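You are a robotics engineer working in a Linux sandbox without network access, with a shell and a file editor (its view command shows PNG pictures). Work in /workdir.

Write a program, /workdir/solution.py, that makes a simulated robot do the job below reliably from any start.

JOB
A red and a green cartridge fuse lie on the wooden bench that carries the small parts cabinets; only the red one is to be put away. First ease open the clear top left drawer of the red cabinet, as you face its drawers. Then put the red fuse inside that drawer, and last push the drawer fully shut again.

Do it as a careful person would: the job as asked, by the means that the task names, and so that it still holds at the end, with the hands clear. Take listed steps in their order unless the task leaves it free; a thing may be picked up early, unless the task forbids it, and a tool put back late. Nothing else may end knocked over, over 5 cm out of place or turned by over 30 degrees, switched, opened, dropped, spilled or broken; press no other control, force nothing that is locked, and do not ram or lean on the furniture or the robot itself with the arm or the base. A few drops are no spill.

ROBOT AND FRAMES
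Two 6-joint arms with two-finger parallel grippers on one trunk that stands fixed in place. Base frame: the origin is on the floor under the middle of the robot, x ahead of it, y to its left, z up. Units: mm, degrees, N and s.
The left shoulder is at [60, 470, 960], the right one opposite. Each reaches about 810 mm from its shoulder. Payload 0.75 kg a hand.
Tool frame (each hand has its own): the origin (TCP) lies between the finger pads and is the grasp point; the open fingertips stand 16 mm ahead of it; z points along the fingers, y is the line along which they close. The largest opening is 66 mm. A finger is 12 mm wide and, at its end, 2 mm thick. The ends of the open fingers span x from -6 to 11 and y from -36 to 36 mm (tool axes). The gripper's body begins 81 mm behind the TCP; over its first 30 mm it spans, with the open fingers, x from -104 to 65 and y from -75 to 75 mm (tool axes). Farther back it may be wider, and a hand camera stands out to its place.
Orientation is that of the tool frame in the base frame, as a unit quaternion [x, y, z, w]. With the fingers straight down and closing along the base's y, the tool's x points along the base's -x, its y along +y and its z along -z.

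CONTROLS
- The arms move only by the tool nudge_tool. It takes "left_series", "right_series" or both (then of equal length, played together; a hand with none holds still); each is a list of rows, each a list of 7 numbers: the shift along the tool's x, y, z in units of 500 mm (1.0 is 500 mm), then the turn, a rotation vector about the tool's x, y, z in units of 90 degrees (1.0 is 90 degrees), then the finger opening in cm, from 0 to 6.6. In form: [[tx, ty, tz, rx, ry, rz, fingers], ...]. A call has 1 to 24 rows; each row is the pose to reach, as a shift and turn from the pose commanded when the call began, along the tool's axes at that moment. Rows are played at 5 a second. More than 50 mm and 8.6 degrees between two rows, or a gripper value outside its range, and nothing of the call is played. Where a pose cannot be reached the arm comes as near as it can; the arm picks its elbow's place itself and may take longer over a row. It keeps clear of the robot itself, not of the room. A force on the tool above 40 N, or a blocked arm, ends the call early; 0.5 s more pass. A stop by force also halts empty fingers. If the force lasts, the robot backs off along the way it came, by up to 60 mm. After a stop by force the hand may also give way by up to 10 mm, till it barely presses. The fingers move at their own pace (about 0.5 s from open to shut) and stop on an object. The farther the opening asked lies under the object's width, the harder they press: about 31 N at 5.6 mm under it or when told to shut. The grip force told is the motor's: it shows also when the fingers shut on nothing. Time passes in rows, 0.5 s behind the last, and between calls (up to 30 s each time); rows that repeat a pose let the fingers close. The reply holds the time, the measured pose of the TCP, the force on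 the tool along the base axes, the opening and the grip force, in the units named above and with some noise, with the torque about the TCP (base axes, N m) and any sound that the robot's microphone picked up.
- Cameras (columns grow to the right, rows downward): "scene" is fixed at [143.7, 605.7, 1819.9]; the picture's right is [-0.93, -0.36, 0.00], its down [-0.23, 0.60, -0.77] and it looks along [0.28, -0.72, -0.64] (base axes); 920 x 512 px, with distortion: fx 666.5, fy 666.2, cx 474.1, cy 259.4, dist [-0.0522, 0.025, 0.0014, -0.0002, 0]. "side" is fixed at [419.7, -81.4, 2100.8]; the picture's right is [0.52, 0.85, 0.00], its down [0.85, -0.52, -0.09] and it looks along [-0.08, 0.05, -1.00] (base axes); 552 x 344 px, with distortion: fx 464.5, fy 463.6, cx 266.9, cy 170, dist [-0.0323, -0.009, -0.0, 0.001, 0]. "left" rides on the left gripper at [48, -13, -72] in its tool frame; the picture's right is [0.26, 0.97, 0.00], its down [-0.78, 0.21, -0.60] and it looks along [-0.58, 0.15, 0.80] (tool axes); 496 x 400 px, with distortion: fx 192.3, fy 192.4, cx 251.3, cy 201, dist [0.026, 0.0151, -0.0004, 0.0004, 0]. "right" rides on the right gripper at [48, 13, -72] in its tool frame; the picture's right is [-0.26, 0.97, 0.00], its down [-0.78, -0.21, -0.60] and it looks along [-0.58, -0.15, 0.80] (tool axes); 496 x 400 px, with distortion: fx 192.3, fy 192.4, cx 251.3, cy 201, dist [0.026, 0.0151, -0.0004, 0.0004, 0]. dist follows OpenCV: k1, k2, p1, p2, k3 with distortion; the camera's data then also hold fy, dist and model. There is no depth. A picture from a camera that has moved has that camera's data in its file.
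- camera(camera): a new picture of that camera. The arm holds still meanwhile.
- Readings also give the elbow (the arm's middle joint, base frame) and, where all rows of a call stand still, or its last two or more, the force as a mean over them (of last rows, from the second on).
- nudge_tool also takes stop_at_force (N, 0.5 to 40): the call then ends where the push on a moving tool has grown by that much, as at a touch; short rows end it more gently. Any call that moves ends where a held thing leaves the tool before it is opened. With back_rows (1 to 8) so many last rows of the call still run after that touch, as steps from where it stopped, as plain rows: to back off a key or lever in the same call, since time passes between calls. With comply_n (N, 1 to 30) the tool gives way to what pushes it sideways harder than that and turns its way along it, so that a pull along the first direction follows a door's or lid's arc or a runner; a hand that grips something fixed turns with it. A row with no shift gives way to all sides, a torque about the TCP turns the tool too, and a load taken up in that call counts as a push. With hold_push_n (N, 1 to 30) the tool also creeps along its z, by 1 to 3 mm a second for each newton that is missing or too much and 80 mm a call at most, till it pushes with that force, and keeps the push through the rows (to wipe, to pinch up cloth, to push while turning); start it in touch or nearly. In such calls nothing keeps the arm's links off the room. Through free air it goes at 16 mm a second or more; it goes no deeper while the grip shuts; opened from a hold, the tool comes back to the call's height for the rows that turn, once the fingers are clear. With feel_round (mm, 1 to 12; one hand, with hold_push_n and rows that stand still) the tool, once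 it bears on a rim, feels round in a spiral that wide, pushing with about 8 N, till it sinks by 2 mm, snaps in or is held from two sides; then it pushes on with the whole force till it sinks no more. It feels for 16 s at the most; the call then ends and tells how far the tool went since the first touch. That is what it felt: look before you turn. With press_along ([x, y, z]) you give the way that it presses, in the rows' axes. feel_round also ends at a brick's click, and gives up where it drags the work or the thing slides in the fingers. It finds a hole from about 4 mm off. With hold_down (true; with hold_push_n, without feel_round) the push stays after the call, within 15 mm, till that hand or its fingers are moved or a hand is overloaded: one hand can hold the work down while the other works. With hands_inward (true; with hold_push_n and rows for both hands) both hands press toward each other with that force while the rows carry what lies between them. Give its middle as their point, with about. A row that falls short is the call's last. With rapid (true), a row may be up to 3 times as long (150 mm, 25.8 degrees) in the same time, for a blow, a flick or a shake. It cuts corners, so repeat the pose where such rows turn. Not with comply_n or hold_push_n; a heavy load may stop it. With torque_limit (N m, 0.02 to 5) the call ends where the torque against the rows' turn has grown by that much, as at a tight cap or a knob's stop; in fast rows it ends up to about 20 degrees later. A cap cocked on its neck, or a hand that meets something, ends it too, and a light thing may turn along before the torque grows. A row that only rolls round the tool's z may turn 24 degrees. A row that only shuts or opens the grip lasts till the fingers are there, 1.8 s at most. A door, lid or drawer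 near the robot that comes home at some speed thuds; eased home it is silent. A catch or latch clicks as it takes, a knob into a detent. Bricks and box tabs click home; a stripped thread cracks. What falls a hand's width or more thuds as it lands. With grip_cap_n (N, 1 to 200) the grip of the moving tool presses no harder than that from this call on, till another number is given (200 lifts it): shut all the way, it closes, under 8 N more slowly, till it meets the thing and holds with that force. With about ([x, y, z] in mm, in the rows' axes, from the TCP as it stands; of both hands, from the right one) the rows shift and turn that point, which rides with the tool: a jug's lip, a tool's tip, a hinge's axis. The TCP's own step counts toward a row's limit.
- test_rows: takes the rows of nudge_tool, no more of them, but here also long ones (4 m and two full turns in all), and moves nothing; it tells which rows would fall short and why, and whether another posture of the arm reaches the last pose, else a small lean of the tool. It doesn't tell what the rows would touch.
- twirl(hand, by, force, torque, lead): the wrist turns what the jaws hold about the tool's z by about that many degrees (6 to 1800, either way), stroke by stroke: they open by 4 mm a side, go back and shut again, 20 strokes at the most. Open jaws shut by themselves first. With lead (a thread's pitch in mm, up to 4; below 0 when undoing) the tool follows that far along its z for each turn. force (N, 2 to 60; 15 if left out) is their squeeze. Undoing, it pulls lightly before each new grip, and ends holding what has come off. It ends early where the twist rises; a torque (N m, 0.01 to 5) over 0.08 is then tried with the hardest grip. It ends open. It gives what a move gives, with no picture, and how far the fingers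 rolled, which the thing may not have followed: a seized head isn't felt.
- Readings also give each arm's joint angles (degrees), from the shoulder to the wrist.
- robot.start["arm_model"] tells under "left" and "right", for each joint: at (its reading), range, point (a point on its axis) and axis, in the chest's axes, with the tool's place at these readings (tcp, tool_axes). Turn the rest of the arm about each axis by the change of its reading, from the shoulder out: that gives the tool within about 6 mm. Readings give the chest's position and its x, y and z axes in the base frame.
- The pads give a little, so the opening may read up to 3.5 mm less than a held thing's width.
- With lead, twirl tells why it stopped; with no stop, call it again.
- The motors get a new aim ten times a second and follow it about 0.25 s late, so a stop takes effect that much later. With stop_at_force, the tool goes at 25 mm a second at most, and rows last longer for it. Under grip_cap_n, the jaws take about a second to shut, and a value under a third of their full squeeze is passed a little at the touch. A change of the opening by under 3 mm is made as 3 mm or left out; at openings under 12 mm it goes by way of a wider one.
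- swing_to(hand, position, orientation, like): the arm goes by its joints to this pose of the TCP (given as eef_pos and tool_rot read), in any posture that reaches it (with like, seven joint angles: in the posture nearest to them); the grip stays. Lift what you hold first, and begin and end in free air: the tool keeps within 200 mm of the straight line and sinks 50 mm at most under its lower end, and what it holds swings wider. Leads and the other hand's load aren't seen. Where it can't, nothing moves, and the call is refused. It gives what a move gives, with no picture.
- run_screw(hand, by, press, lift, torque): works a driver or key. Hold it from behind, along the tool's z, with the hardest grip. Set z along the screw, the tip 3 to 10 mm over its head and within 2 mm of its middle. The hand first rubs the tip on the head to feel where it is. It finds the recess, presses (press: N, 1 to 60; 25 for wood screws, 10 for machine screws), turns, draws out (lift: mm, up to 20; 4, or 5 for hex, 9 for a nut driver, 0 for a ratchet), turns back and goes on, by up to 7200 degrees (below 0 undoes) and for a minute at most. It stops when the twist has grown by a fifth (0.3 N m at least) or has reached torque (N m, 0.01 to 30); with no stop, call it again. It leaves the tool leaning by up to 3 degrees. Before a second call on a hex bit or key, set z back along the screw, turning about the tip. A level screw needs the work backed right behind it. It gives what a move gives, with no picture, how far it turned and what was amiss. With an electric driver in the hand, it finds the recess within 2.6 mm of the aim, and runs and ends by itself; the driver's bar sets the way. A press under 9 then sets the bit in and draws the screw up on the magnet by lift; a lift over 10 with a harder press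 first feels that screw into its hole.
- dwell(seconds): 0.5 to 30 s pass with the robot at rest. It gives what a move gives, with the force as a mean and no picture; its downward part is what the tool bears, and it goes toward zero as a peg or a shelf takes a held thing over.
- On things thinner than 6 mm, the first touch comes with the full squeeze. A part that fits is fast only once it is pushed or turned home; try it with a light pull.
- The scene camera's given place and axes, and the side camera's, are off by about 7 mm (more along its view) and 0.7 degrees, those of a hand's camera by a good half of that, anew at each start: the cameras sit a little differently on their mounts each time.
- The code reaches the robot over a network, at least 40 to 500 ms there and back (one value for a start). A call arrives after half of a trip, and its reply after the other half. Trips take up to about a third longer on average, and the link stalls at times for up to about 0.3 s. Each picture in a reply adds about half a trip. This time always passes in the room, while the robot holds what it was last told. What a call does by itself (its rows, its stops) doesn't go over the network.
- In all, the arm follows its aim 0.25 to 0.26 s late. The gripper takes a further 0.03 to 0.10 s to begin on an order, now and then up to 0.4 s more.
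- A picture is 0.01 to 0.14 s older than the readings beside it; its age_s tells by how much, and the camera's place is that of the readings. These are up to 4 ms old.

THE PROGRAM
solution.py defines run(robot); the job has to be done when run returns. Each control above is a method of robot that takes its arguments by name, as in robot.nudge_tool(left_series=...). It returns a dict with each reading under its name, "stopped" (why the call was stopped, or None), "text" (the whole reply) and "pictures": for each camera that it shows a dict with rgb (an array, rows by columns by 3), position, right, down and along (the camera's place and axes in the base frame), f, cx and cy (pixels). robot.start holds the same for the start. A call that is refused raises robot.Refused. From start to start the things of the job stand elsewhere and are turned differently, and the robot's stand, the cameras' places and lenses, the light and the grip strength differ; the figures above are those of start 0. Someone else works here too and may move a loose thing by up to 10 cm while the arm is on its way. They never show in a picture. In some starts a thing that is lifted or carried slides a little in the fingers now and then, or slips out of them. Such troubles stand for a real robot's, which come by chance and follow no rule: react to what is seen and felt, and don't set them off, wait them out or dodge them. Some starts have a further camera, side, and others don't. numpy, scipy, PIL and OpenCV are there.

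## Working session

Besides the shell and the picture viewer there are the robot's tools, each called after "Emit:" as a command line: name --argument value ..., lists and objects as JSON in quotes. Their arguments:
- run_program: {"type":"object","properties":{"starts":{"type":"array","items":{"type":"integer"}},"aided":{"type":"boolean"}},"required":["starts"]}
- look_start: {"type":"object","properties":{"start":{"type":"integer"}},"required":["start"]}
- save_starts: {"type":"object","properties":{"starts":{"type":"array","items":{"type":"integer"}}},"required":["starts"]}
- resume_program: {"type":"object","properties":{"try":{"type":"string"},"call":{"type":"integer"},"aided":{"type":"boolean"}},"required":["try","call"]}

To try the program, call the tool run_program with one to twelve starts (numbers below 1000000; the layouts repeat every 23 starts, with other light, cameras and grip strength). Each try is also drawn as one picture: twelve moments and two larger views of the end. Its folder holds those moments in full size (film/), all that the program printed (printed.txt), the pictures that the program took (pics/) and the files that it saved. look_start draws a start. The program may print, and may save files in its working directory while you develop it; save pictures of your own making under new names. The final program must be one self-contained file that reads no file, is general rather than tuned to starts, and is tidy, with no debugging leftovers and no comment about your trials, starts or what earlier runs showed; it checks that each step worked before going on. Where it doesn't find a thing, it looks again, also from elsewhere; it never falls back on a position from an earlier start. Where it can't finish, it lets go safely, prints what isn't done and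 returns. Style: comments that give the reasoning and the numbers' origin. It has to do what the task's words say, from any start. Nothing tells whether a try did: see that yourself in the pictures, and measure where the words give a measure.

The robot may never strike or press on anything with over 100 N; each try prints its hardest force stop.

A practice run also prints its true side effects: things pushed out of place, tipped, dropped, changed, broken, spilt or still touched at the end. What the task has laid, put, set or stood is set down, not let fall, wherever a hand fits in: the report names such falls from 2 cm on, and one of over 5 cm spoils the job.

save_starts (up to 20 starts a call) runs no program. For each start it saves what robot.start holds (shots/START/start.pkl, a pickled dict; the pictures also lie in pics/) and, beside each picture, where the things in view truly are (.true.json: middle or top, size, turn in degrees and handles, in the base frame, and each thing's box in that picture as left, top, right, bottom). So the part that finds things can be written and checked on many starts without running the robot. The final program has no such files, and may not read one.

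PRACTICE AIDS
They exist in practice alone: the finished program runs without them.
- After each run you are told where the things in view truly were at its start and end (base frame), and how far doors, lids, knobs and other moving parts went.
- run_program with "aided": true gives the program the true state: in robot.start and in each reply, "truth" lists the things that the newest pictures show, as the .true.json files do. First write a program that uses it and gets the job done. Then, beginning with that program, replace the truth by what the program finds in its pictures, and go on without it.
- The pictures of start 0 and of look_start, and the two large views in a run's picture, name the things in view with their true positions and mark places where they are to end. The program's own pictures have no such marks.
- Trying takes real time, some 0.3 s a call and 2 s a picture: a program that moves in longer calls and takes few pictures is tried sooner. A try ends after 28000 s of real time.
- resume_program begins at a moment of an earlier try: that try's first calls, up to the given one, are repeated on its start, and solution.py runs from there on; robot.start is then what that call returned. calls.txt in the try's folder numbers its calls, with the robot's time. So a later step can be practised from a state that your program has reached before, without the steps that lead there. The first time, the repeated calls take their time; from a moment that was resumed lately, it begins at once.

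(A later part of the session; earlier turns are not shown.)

View /workdir/v/sc0.png

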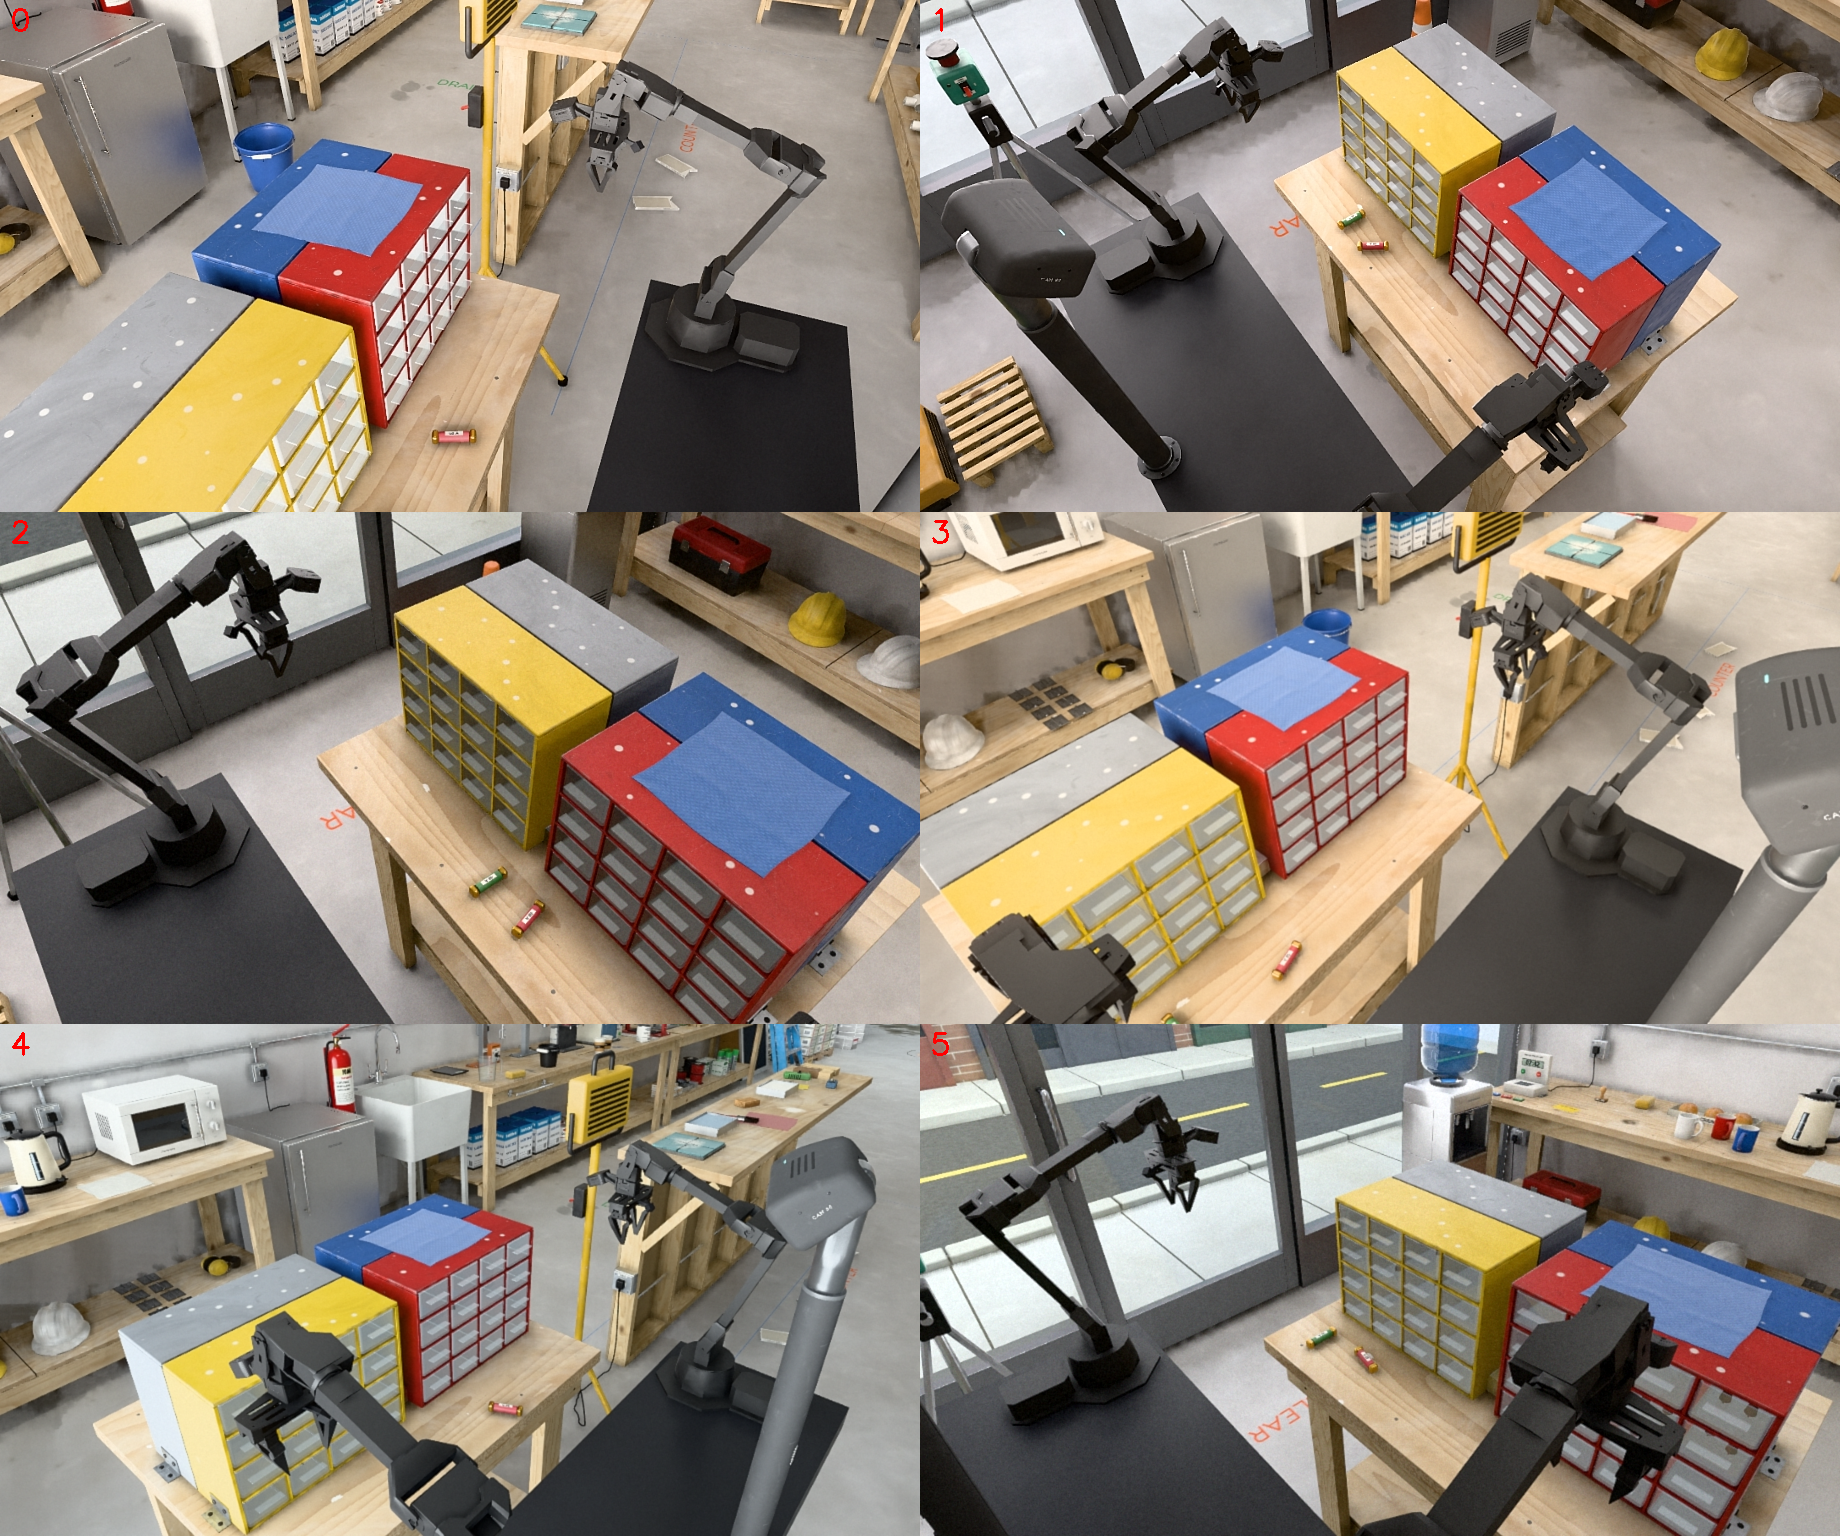

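View /workdir/v/sc1.png

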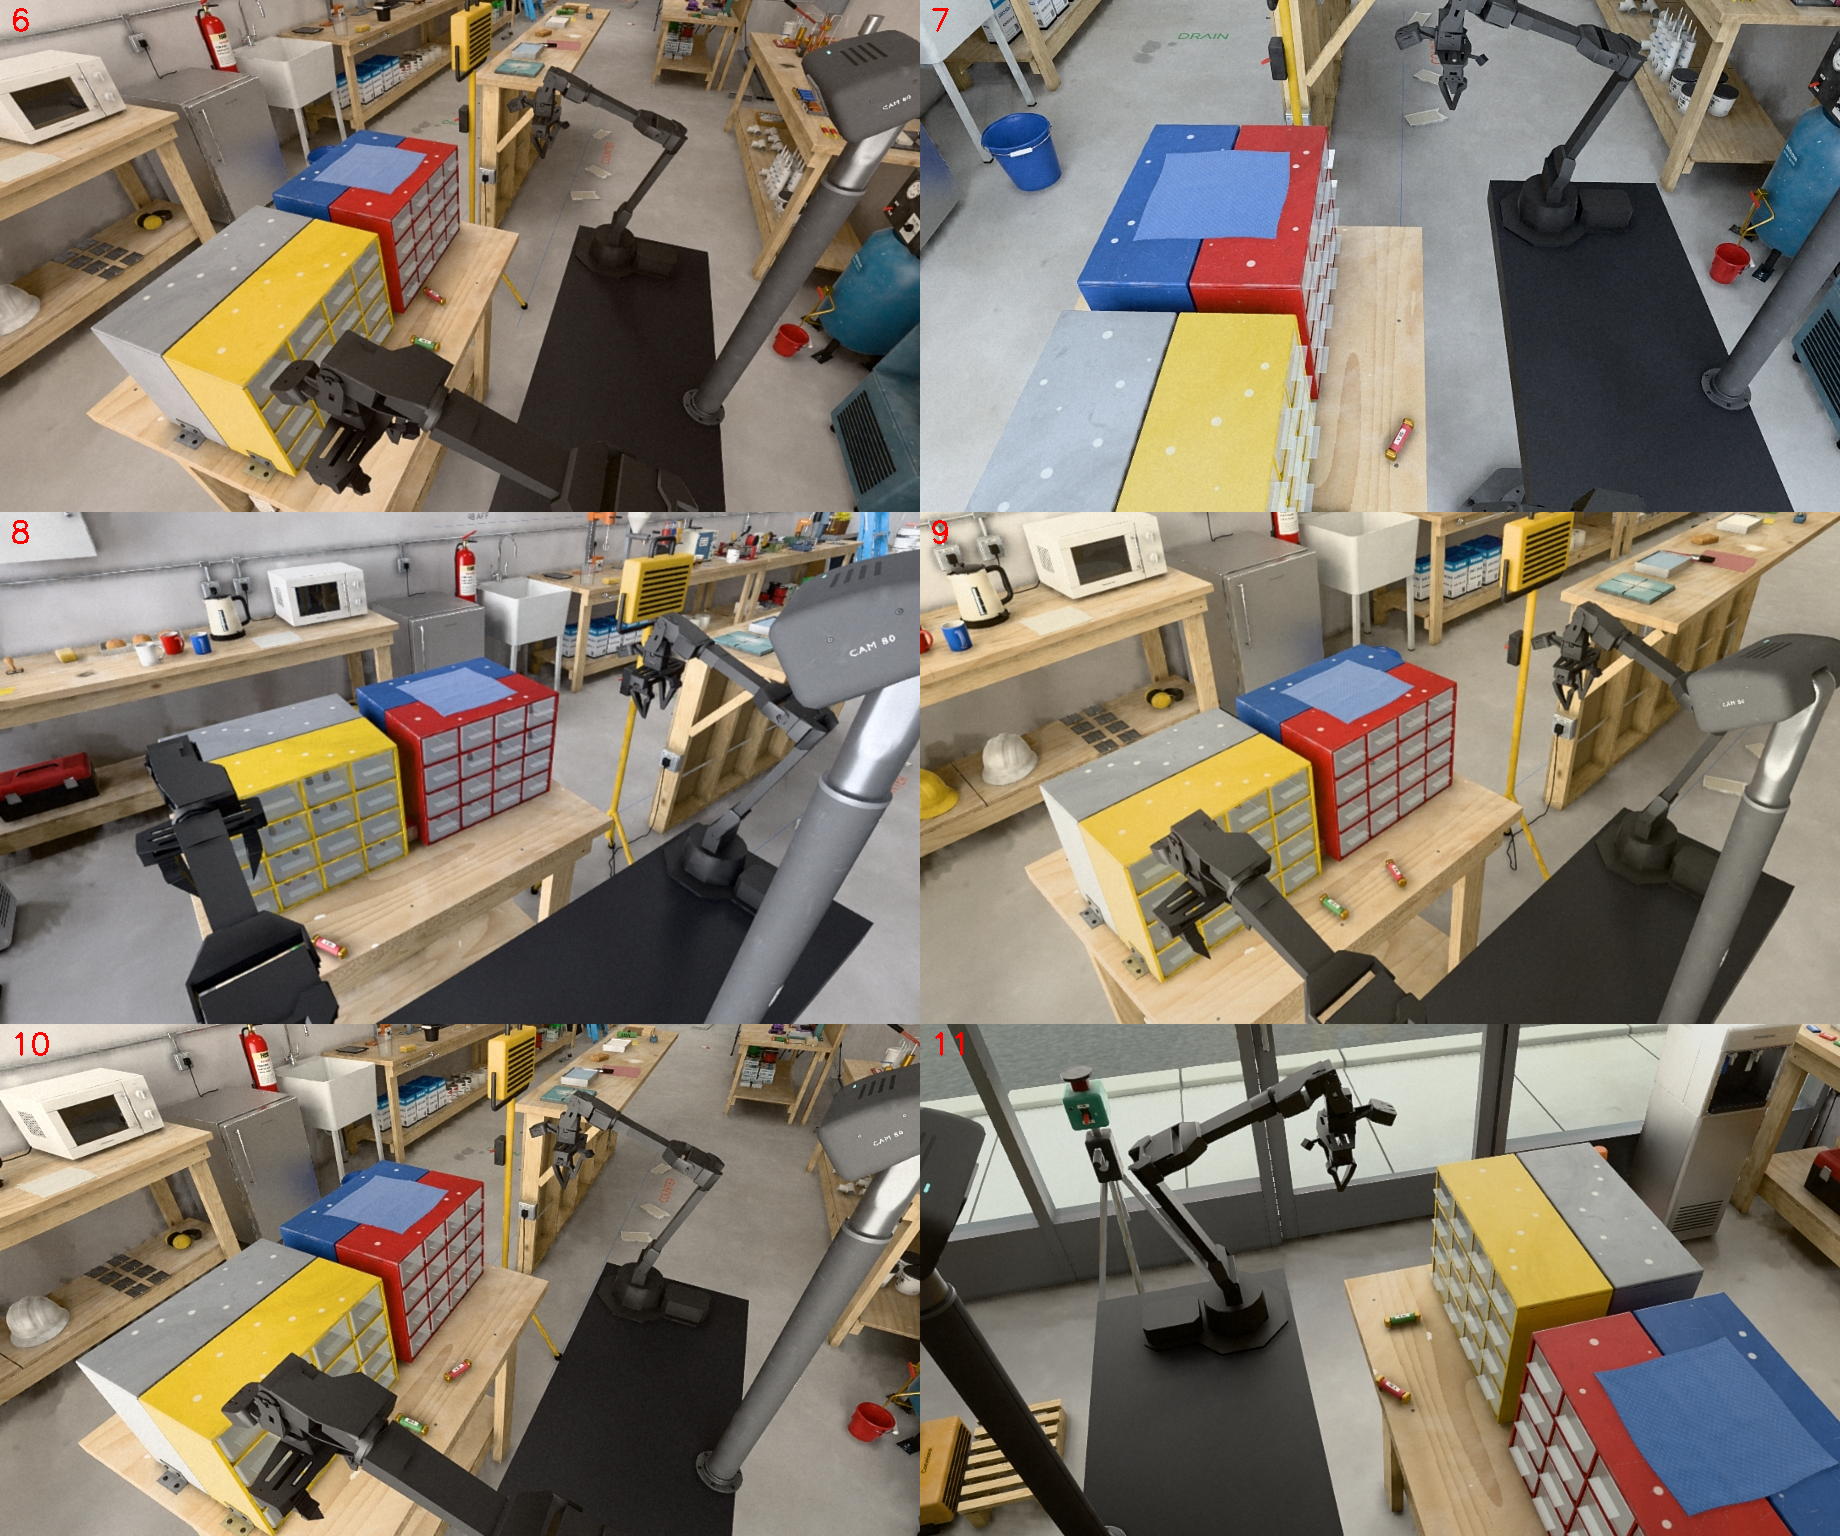

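View /workdir/v/sc2.png

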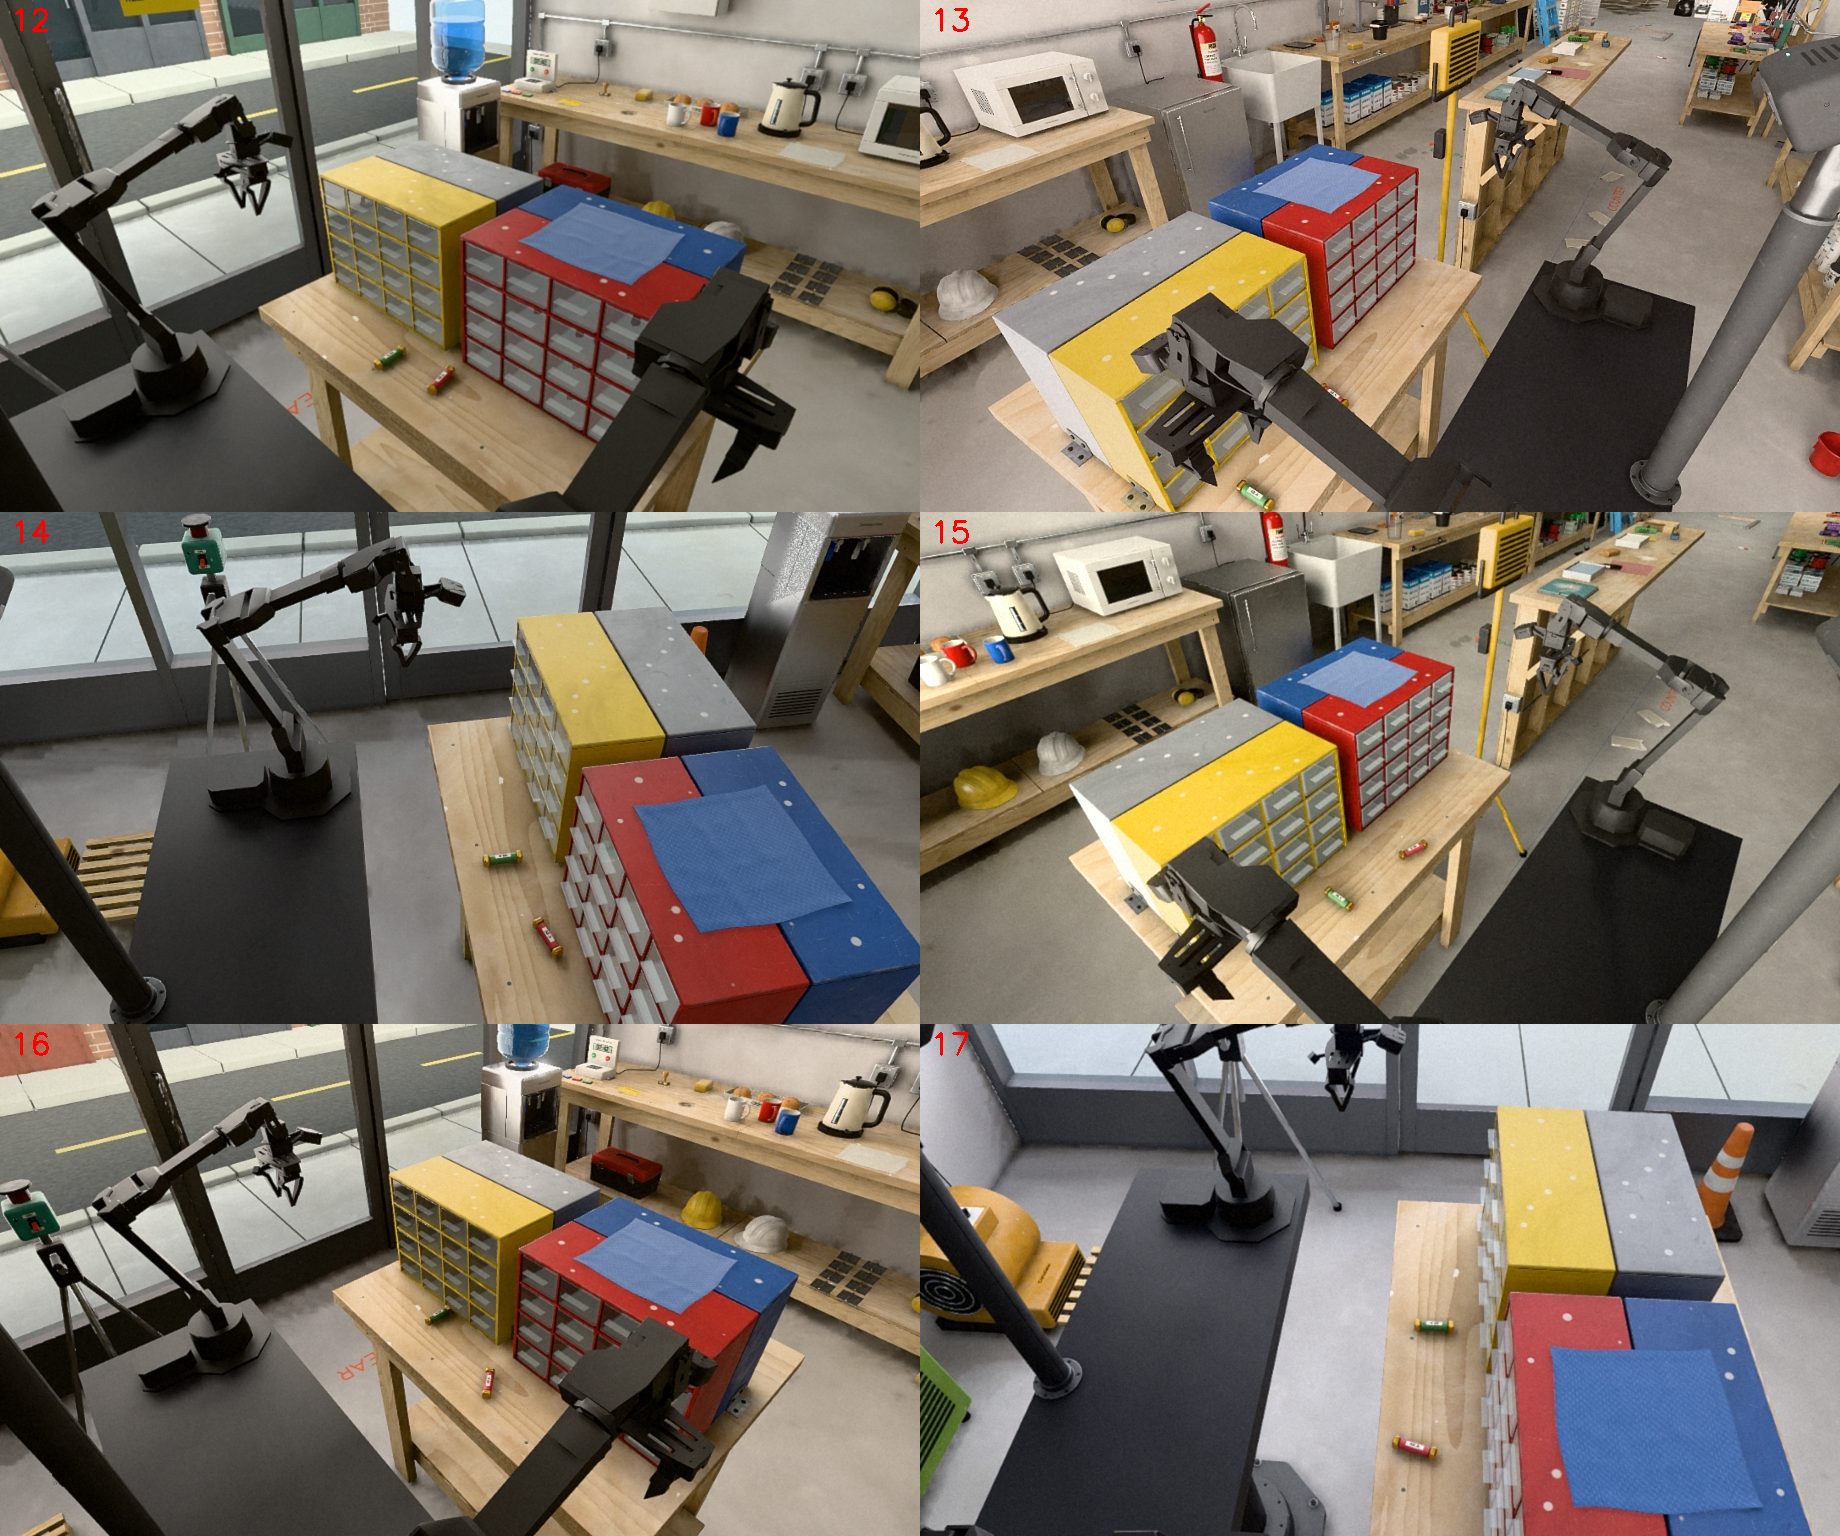

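```bash
cd /workdir; python3 -c "
import cv2,numpy as np
ims=[cv2.resize(cv2.imread(f'shots/{s}/pics/000_side.png'),(552,344)) for s in range(16)]
for im,s in zip(ims,range(16)): cv2.putText(im,str(s),(10,30),0,1,(0,0,255),2)
cv2.imwrite(f'v/side.png',np.vstack([np.hstack(ims[i:i+4]) for i in (0,4,8,12)]))
ims=[cv2.imread(f'shots/{s}/pics/000_{h}.png') for s in range(6) for h in ('right','left')]
cv2.imwrite(f'v/hand.png',np.vstack([np.hstack(ims[i:i+4]) for i in (0,4,8)]))
im=cv2.imread('shots/2/pics/000_scene.png')[180:512,430:900]
cv2.imwrite('v/z.png',cv2.resize(im,None,fx=3,fy=3,interpolation=cv2.INTER_CUBIC))
im=cv2.imread('shots/14/pics/000_scene.png')[200:512,450:800]
cv2.imwrite('v/z2.png',cv2.resize(im,None,fx=3,fy=3,interpolation=cv2.INTER_CUBIC))
"
```

```text
(no output)
```

View /workdir/v/side.png

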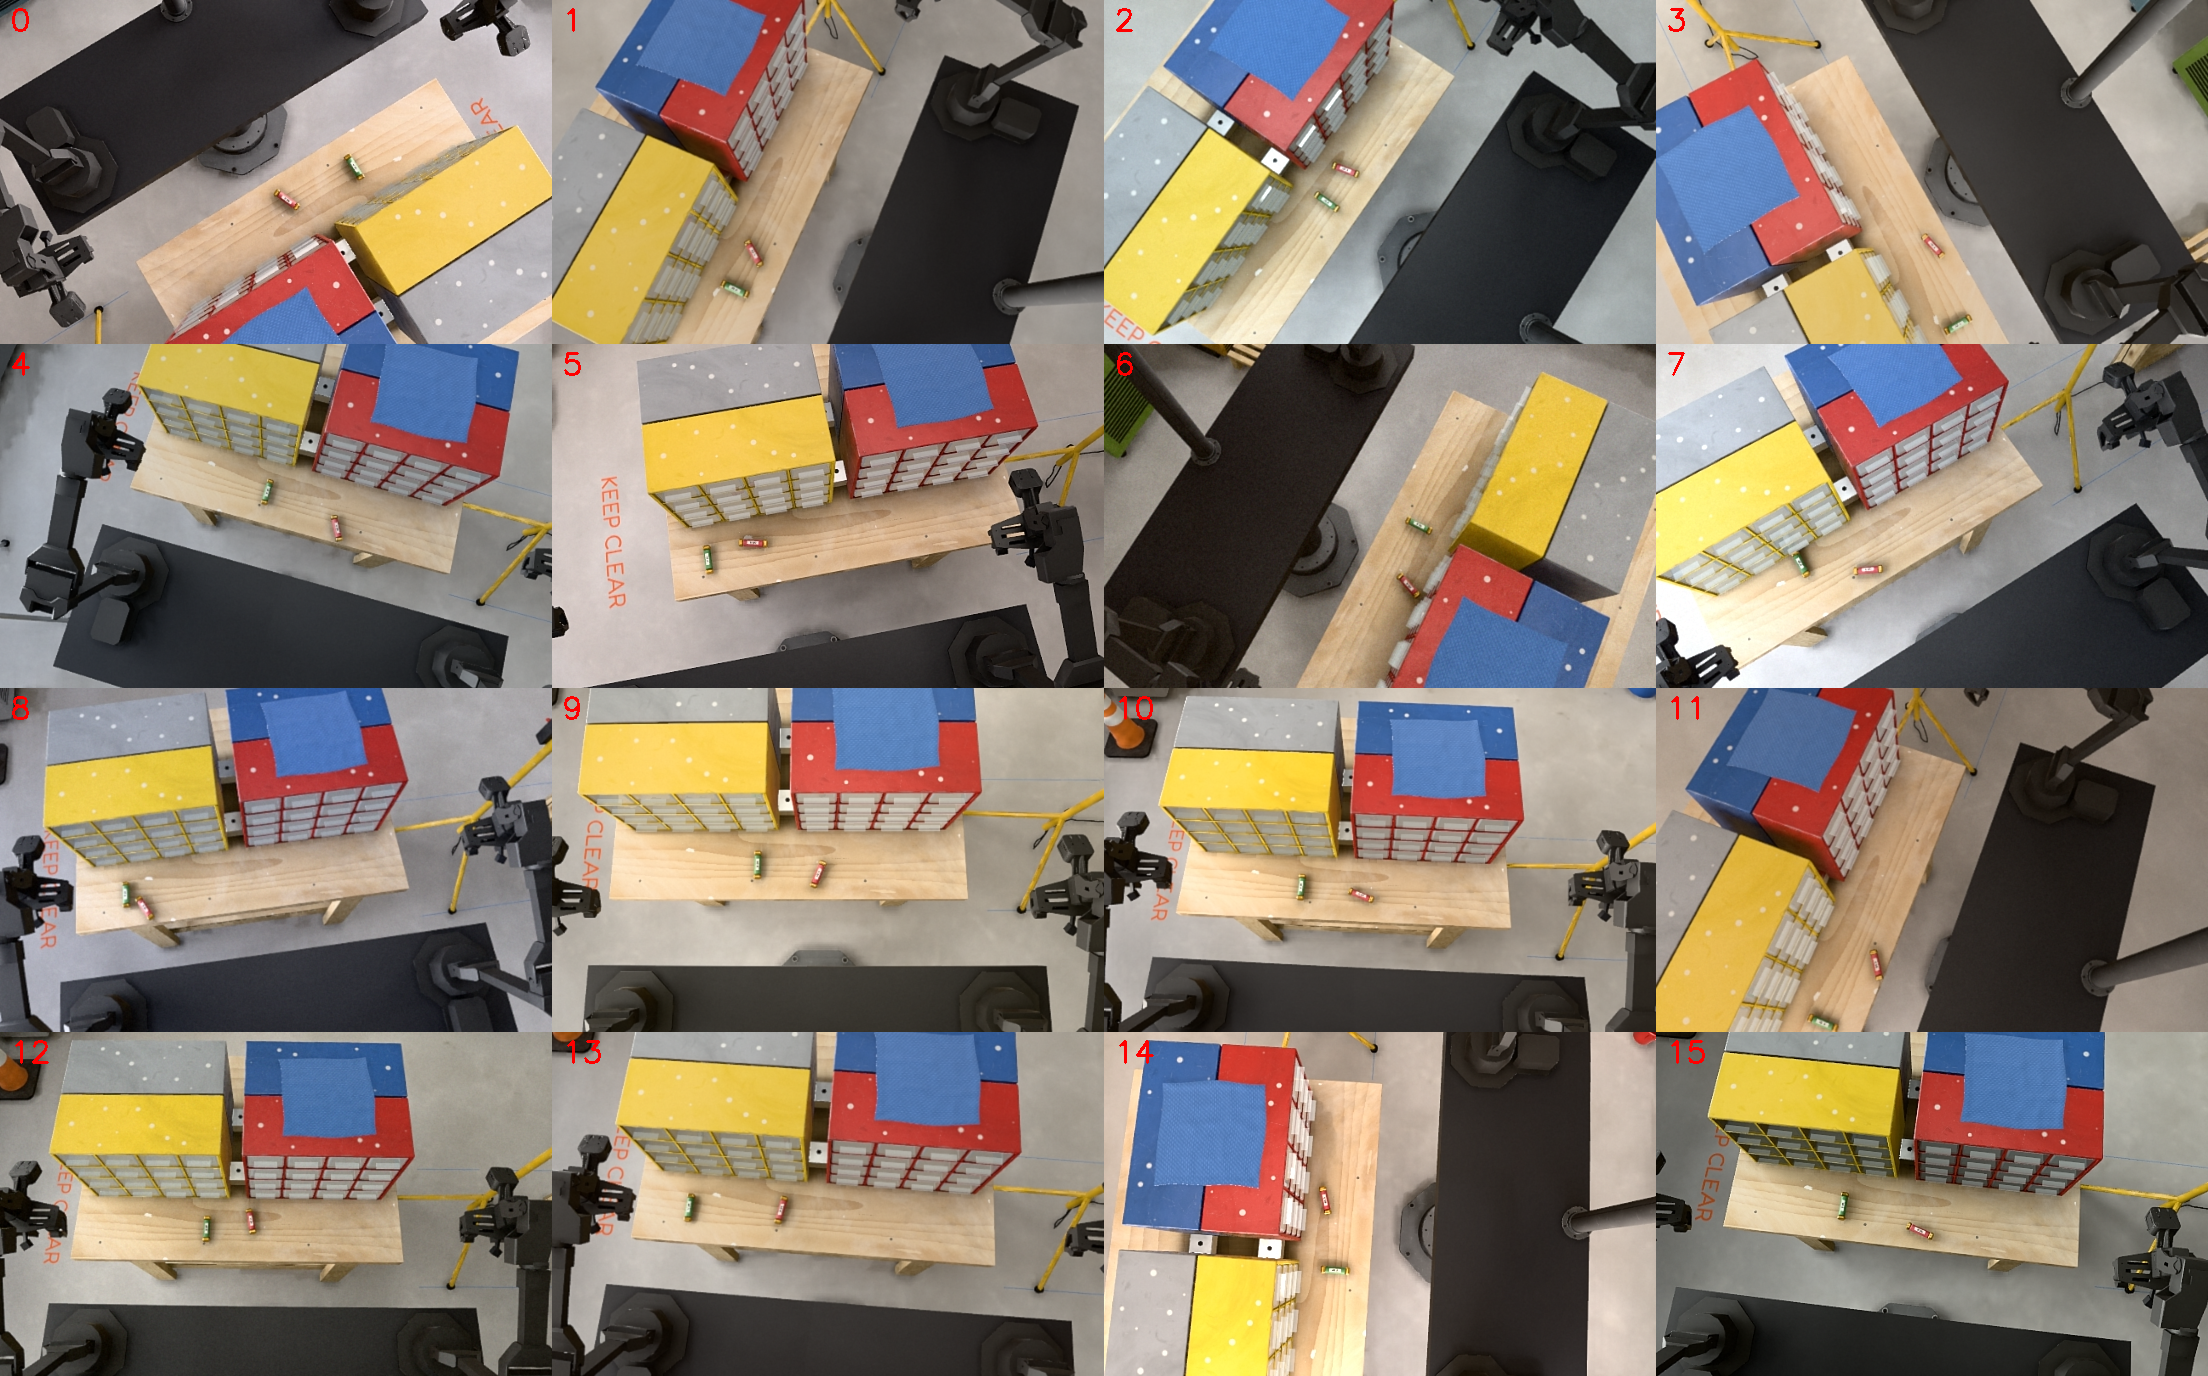

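View /workdir/v/hand.png

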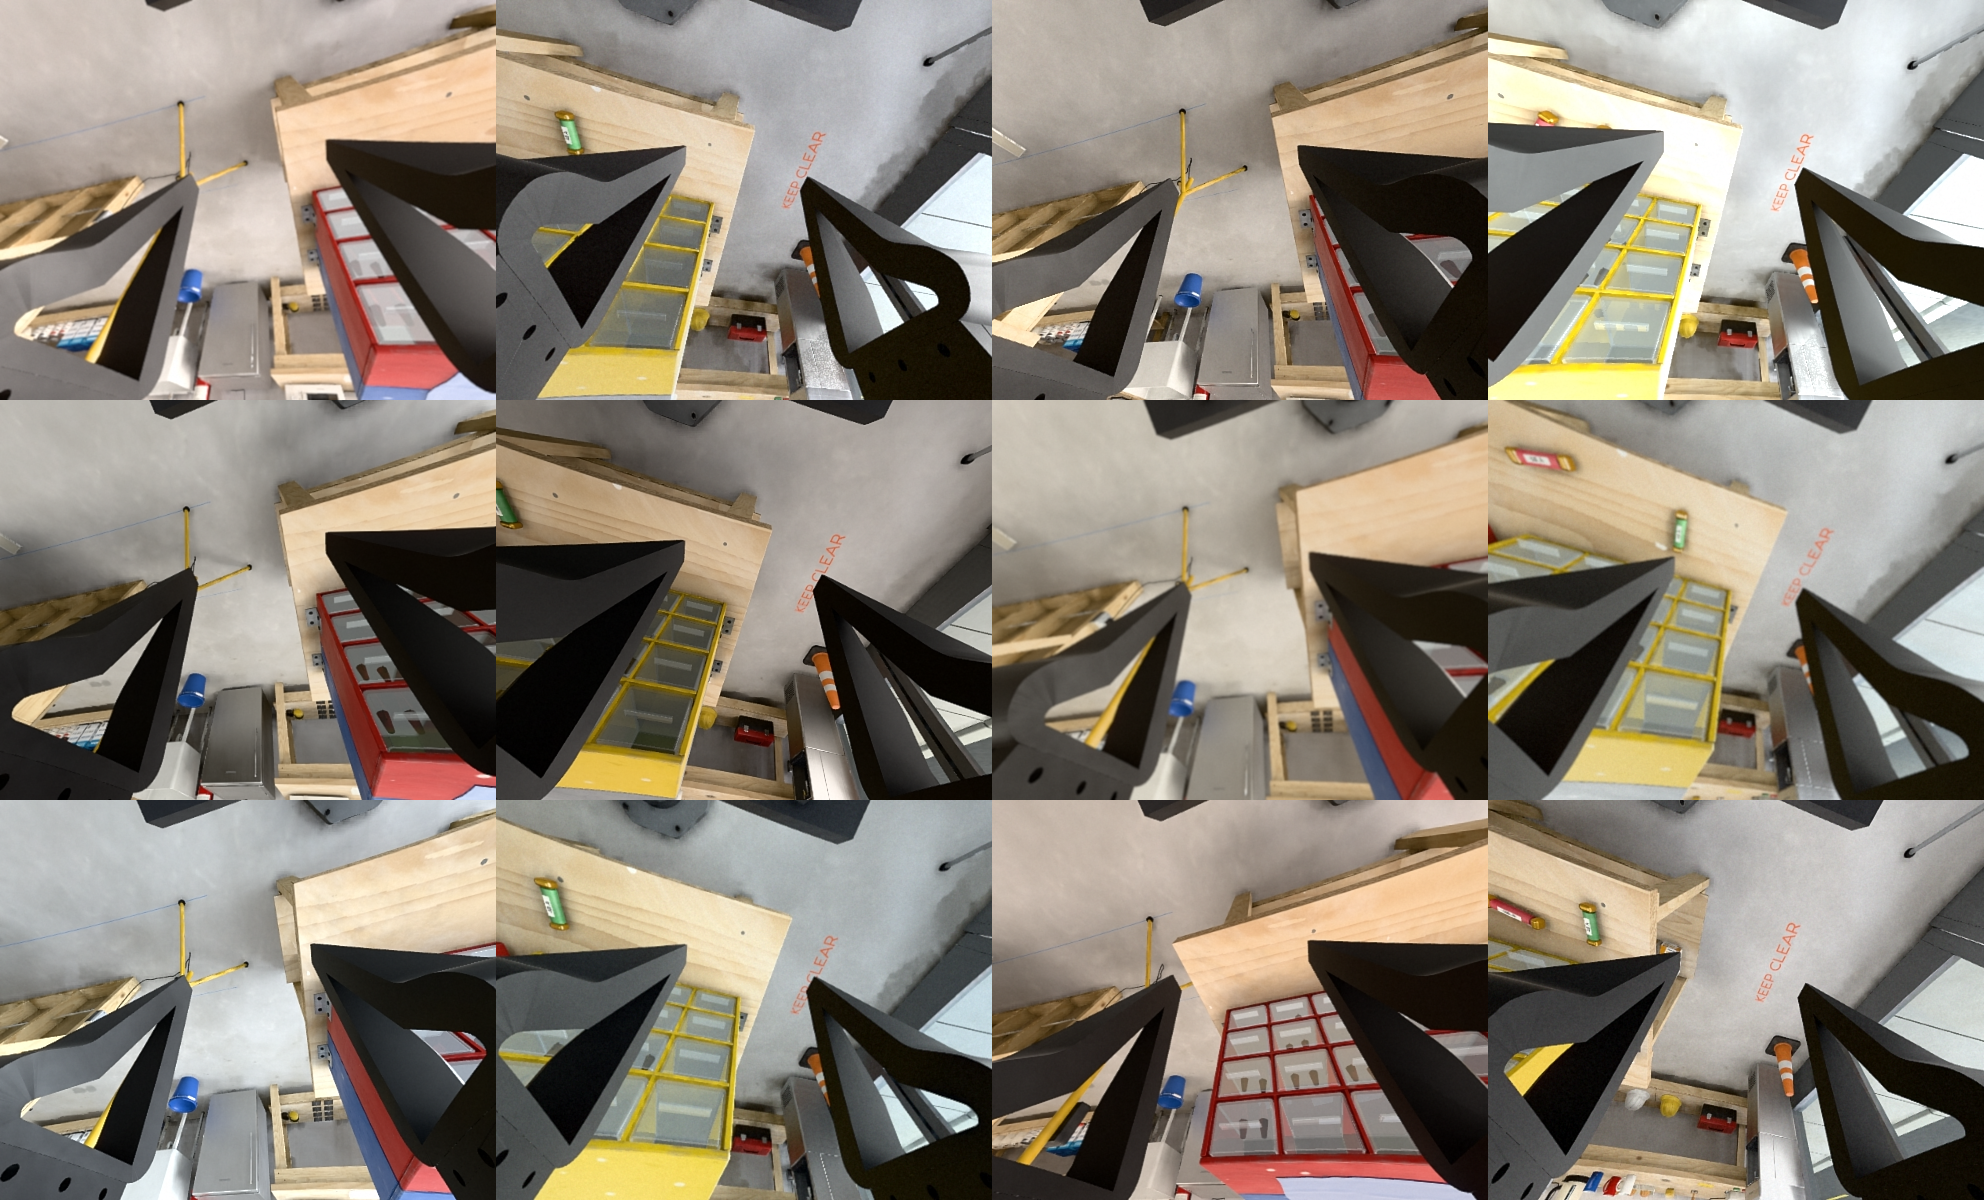

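View /workdir/v/z2.png

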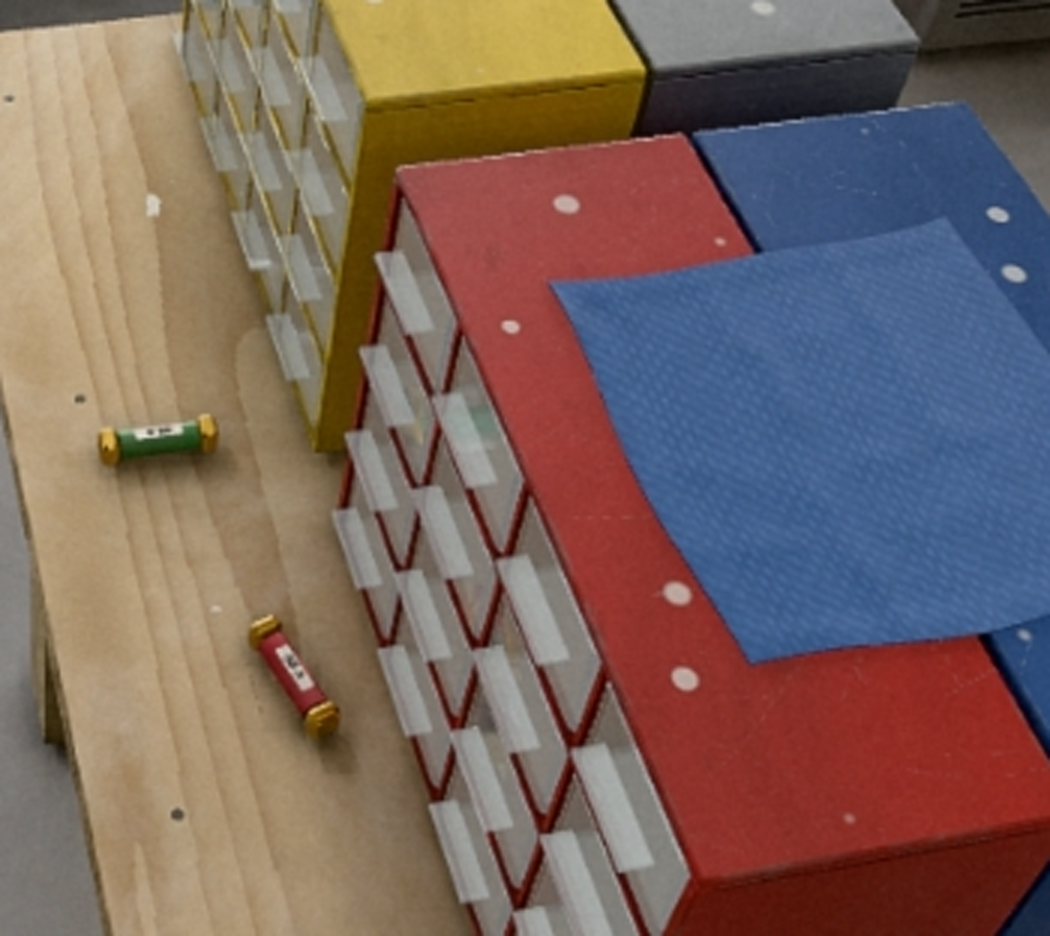

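```bash
cd /workdir; cat > summ2.py <<'E'
import pickle,json,glob,sys,numpy as np
from scipy.spatial.transform import Rotation as Ro
np.set_printoptions(precision=2,suppress=True,linewidth=200)
for s in range(24):
    st=pickle.load(open(f'shots/{s}/start.pkl','rb'))
    th=[]
    for f in glob.glob(f'shots/{s}/pics/*.true.json'):
        th+=json.load(open(f))['things']
    d=[t for t in th if t['name']=='top left connector cabinet drawer'][0]
    c=np.array(d['centre'])
    nuts={tuple(np.array(t['centre'])-c) for t in th if 'nut' in t['name'] and abs(t['centre'][1]-c[1])<50}
    out=[]
    for h in ('left','right'):
        p=st['pictures'][h]; R=Ro.from_quat(st[h+'_tool_rot']).as_matrix()
        out.append((R.T@(p['position']-np.array(st[h+'_eef_pos'])),R.T@p['along'],p['f']))
    print(s,out[0],out[1][0],st['pictures']['scene']['f'],nuts, {t['name'] for t in th if 'drawer' not in t['name']})
E
python3 summ2.py
```

```text
0 (array([ 48.36, -13.16, -71.94]), array([-0.58,  0.15,  0.8 ]), 192.3) [ 47.38  13.06 -71.79] 666.5 set() {'wire nut', 'cartridge fuse'}
1 (array([ 49.06, -12.46, -71.83]), array([-0.58,  0.15,  0.8 ]), 192.3) [ 49.25  11.95 -71.58] 666.5 set() {'wire nut', 'cartridge fuse'}
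2 (array([ 48.08, -13.25, -72.39]), array([-0.58,  0.15,  0.8 ]), 192.3) [ 47.26  13.65 -72.19] 666.5 set() {'wire nut', 'cartridge fuse'}
3 (array([ 48.16, -12.54, -72.39]), array([-0.58,  0.15,  0.8 ]), 192.3) [ 48.93  13.65 -71.88] 572.3 set() {'wire nut', 'cartridge fuse'}
4 (array([ 48.91, -12.35, -72.23]), array([-0.58,  0.15,  0.8 ]), 192.3) [ 49.11  11.36 -71.73] 666.5 set() {'wire nut', 'cartridge fuse'}
5 (array([ 48.01, -13.24, -72.19]), array([-0.58,  0.15,  0.8 ]), 192.3) [ 47.53  13.44 -71.89] 557.5 set() {'wire nut', 'cartridge fuse'}
6 (array([ 48.41, -13.4 , -72.12]), array([-0.58,  0.15,  0.8 ]), 192.3) [ 47.01  12.84 -71.89] 435.6 set() {'wire nut', 'cartridge fuse'}
7 (array([ 48.53, -12.45, -72.24]), array([-0.58,  0.15,  0.8 ]), 192.3) [ 49.21  11.75 -71.83] 627.4 set() {'wire nut', 'cartridge fuse'}
8 (array([ 47.88, -13.2 , -72.12]), array([-0.58,  0.15,  0.8 ]), 192.3) [ 48.03  14.25 -71.79] 478.9 set() {'wire nut', 'cartridge fuse'}
9 (array([ 48.09, -12.94, -71.58]), array([-0.57,  0.15,  0.8 ]), 192.3) [ 47.51  11.97 -72.04] 666.5 set() {'wire nut', 'cartridge fuse'}
10 (array([ 48.65, -12.7 , -72.31]), array([-0.58,  0.15,  0.8 ]), 192.3) [ 48.01  11.75 -72.14] 466.6 set() {'wire nut', 'cartridge fuse'}
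11 (array([ 49.01, -12.74, -72.28]), array([-0.58,  0.15,  0.8 ]), 192.3) [ 48.83  11.64 -71.89] 666.5 set() {'wire nut', 'cartridge fuse'}
12 (array([ 48.05, -13.1 , -72.12]), array([-0.58,  0.15,  0.8 ]), 192.3) [ 47.5   13.45 -71.84] 560.3 set() {'wire nut', 'cartridge fuse'}
13 (array([ 48.06, -12.06, -72.14]), array([-0.58,  0.15,  0.8 ]), 192.3) [ 49.26  13.46 -71.93] 486.1 set() {'wire nut', 'cartridge fuse'}
14 (array([ 47.81, -12.66, -72.35]), array([-0.58,  0.15,  0.8 ]), 192.3) [ 49.01  13.81 -71.71] 666.5 set() {'wire nut', 'cartridge fuse'}
15 (array([ 47.85, -13.  , -72.12]), array([-0.58,  0.15,  0.8 ]), 192.3) [ 48.89  14.01 -71.81] 467.8 set() {'wire nut', 'cartridge fuse'}
16 (array([ 48.95, -12.8 , -71.91]), array([-0.58,  0.15,  0.8 ]), 192.3) [ 48.13  11.44 -71.79] 508.7 set() {'wire nut', 'cartridge fuse'}
17 (array([ 48.05, -12.44, -72.09]), array([-0.58,  0.15,  0.8 ]), 192.3) [ 48.73  14.26 -71.94] 666.5 set() {'wire nut', 'cartridge fuse'}
18 (array([ 48.16, -12.2 , -72.11]), array([-0.58,  0.15,  0.8 ]), 192.3) [ 49.81  13.16 -71.93] 666.5 set() {'wire nut', 'cartridge fuse'}
19 (array([ 48.91, -13.  , -72.01]), array([-0.58,  0.15,  0.8 ]), 192.3) [ 47.43  11.46 -71.74] 666.5 set() {'wire nut', 'cartridge fuse'}
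20 (array([ 47.86, -12.66, -72.04]), array([-0.58,  0.15,  0.8 ]), 192.3) [ 49.1   13.95 -71.73] 666.5 set() {'wire nut', 'cartridge fuse'}
21 (array([ 48.1 , -12.1 , -72.22]), array([-0.58,  0.15,  0.8 ]), 192.3) [ 49.58  12.84 -71.68] 618.2 set() {'wire nut', 'cartridge fuse'}
22 (array([ 47.75, -12.69, -72.12]), array([-0.58,  0.15,  0.8 ]), 192.3) [ 48.35  13.95 -71.84] 666.5 set() {'wire nut', 'cartridge fuse'}
23 (array([ 47.66, -12.66, -72.04]), array([-0.58,  0.15,  0.8 ]), 192.3) [ 49.09  13.65 -71.78] 666.5 set() {'wire nut', 'cartridge fuse'}
```

```bash
mkdir -p /workdir/dev; cd /workdir/dev; cat > lib0.py <<'E'
import numpy as np, cv2, pickle
from scipy.spatial.transform import Rotation as Ro
np.set_printoptions(precision=1,suppress=True,linewidth=200)
def unit(v):
    v=np.asarray(v,float); return v/np.linalg.norm(v)
def frame(z,y):
    z=unit(z); y=unit(np.asarray(y,float)-z*np.dot(y,z)); return np.column_stack([np.cross(y,z),y,z])
def rv(v): return Ro.from_rotvec(v).as_matrix()
def logR(R): return Ro.from_matrix(R).as_rotvec()
class Hand:
    def __init__(s,robot,name,log):
        s.robot=robot; s.name=name; s.log=log; s.take(robot.start); s.cp,s.cR=s.p.copy(),s.R.copy(); s.grip=66.
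    def take(s,r):
        s.r=r; s.p=np.array(r[s.name+'_eef_pos'],float); s.R=Ro.from_quat(r[s.name+'_tool_rot']).as_matrix()
        s.q=np.array(r[s.name+'_joint angles']); s.w=r[s.name+'_gripper_width']; s.F=np.array(r[s.name+'_contact_force'])
    def rep(s,tag):
        print(tag,s.name,'t',s.r['t'],'p',s.p,'err',s.p-s.cp,np.degrees(logR(s.R@s.cR.T)),'q',s.q,'w',s.w,s.r[s.name+'_finger_force'],'F',s.F,s.r['stopped'],list(s.r.get('pictures',{})))
    def move(s,p=None,R=None,grip=None,step=30,astep=6,hold=0,**kw):
        p=s.cp if p is None else np.array(p,float); R=s.cR if R is None else R
        if grip is not None: s.grip=grip
        while True:
            d=s.cR.T@(p-s.cp); w=logR(s.cR.T@R)
            n=max(1,int(np.ceil(max(np.linalg.norm(d)/step,np.degrees(np.linalg.norm(w))/astep))))
            m=min(n,24-hold)
            rows=[[*(d*k/n/500),*(w*k/n/(np.pi/2)),s.grip/10] for k in range(1,m+1)]
            if m==n: rows+=[rows[-1]]*hold
            r=s.robot.nudge_tool(**{s.name+'_series':[[float(x) for x in row] for row in rows]},**kw)
            s.cp=s.cp+s.cR@d*m/n; s.cR=s.cR@rv(w*m/n); s.take(r)
            if r['stopped']: print(r['text']); 
            if m==n or r['stopped']: break
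        s.rep('move'); return r
    def swing(s,p,R,like=None):
        kw={} if like is None else {'like':[float(x) for x in like]}
        r=s.robot.swing_to(hand=s.name,position=[float(x) for x in p],orientation=[float(x) for x in Ro.from_matrix(R).as_quat()],**kw)
        s.cp=np.array(p,float); s.cR=R; s.take(r); s.rep('swing'); return r
    def shot(s,cam=None,tag=''):
        cam=cam or s.name
        r=s.robot.camera(camera=cam); s.take(r)
        s.log.append(dict(tag=tag,cam=cam,hand=s.name,r={k:v for k,v in r.items()})); return r['pictures'][cam]
E
cat > e1.py <<'E'
def run(robot):
    log=[]
    H=Hand(robot,'right',log)
    R=frame([1,0,0],[0,0,1])
    H.move([300,-300,1200])
    H.swing([380,-55,1123],R); print(H.r['text'])
    H.shot(); H.shot('scene'); H.shot('side')
    H.move([440,-55,1123],grip=36); H.shot()
    H.move([480,-55,1123],grip=36); H.shot(); H.shot('scene')
    H.move([480,-55,1123],grip=0); H.shot()
    H.move([440,-55,1160],grip=66); H.shot()
    H.move([400,-120,1160],frame([1,0.4,-0.3],[0,0,1]),grip=66); H.shot()
    H.move([400,-120,1160],frame([1,0.4,-0.6],[0,1,0]),grip=66); H.shot()
    H.move([400,-120,1100],frame([1,0.6,-1.5],[0,1,0]),grip=66); H.shot()
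    H.move([400,-60,960],frame([1,0.6,-1.5],[0,1,0]),grip=66); H.shot();H.shot('scene')
    pickle.dump(log,open('log.pkl','wb'))
E
cat lib0.py e1.py > ../solution.py
```

```text
(no output)
```

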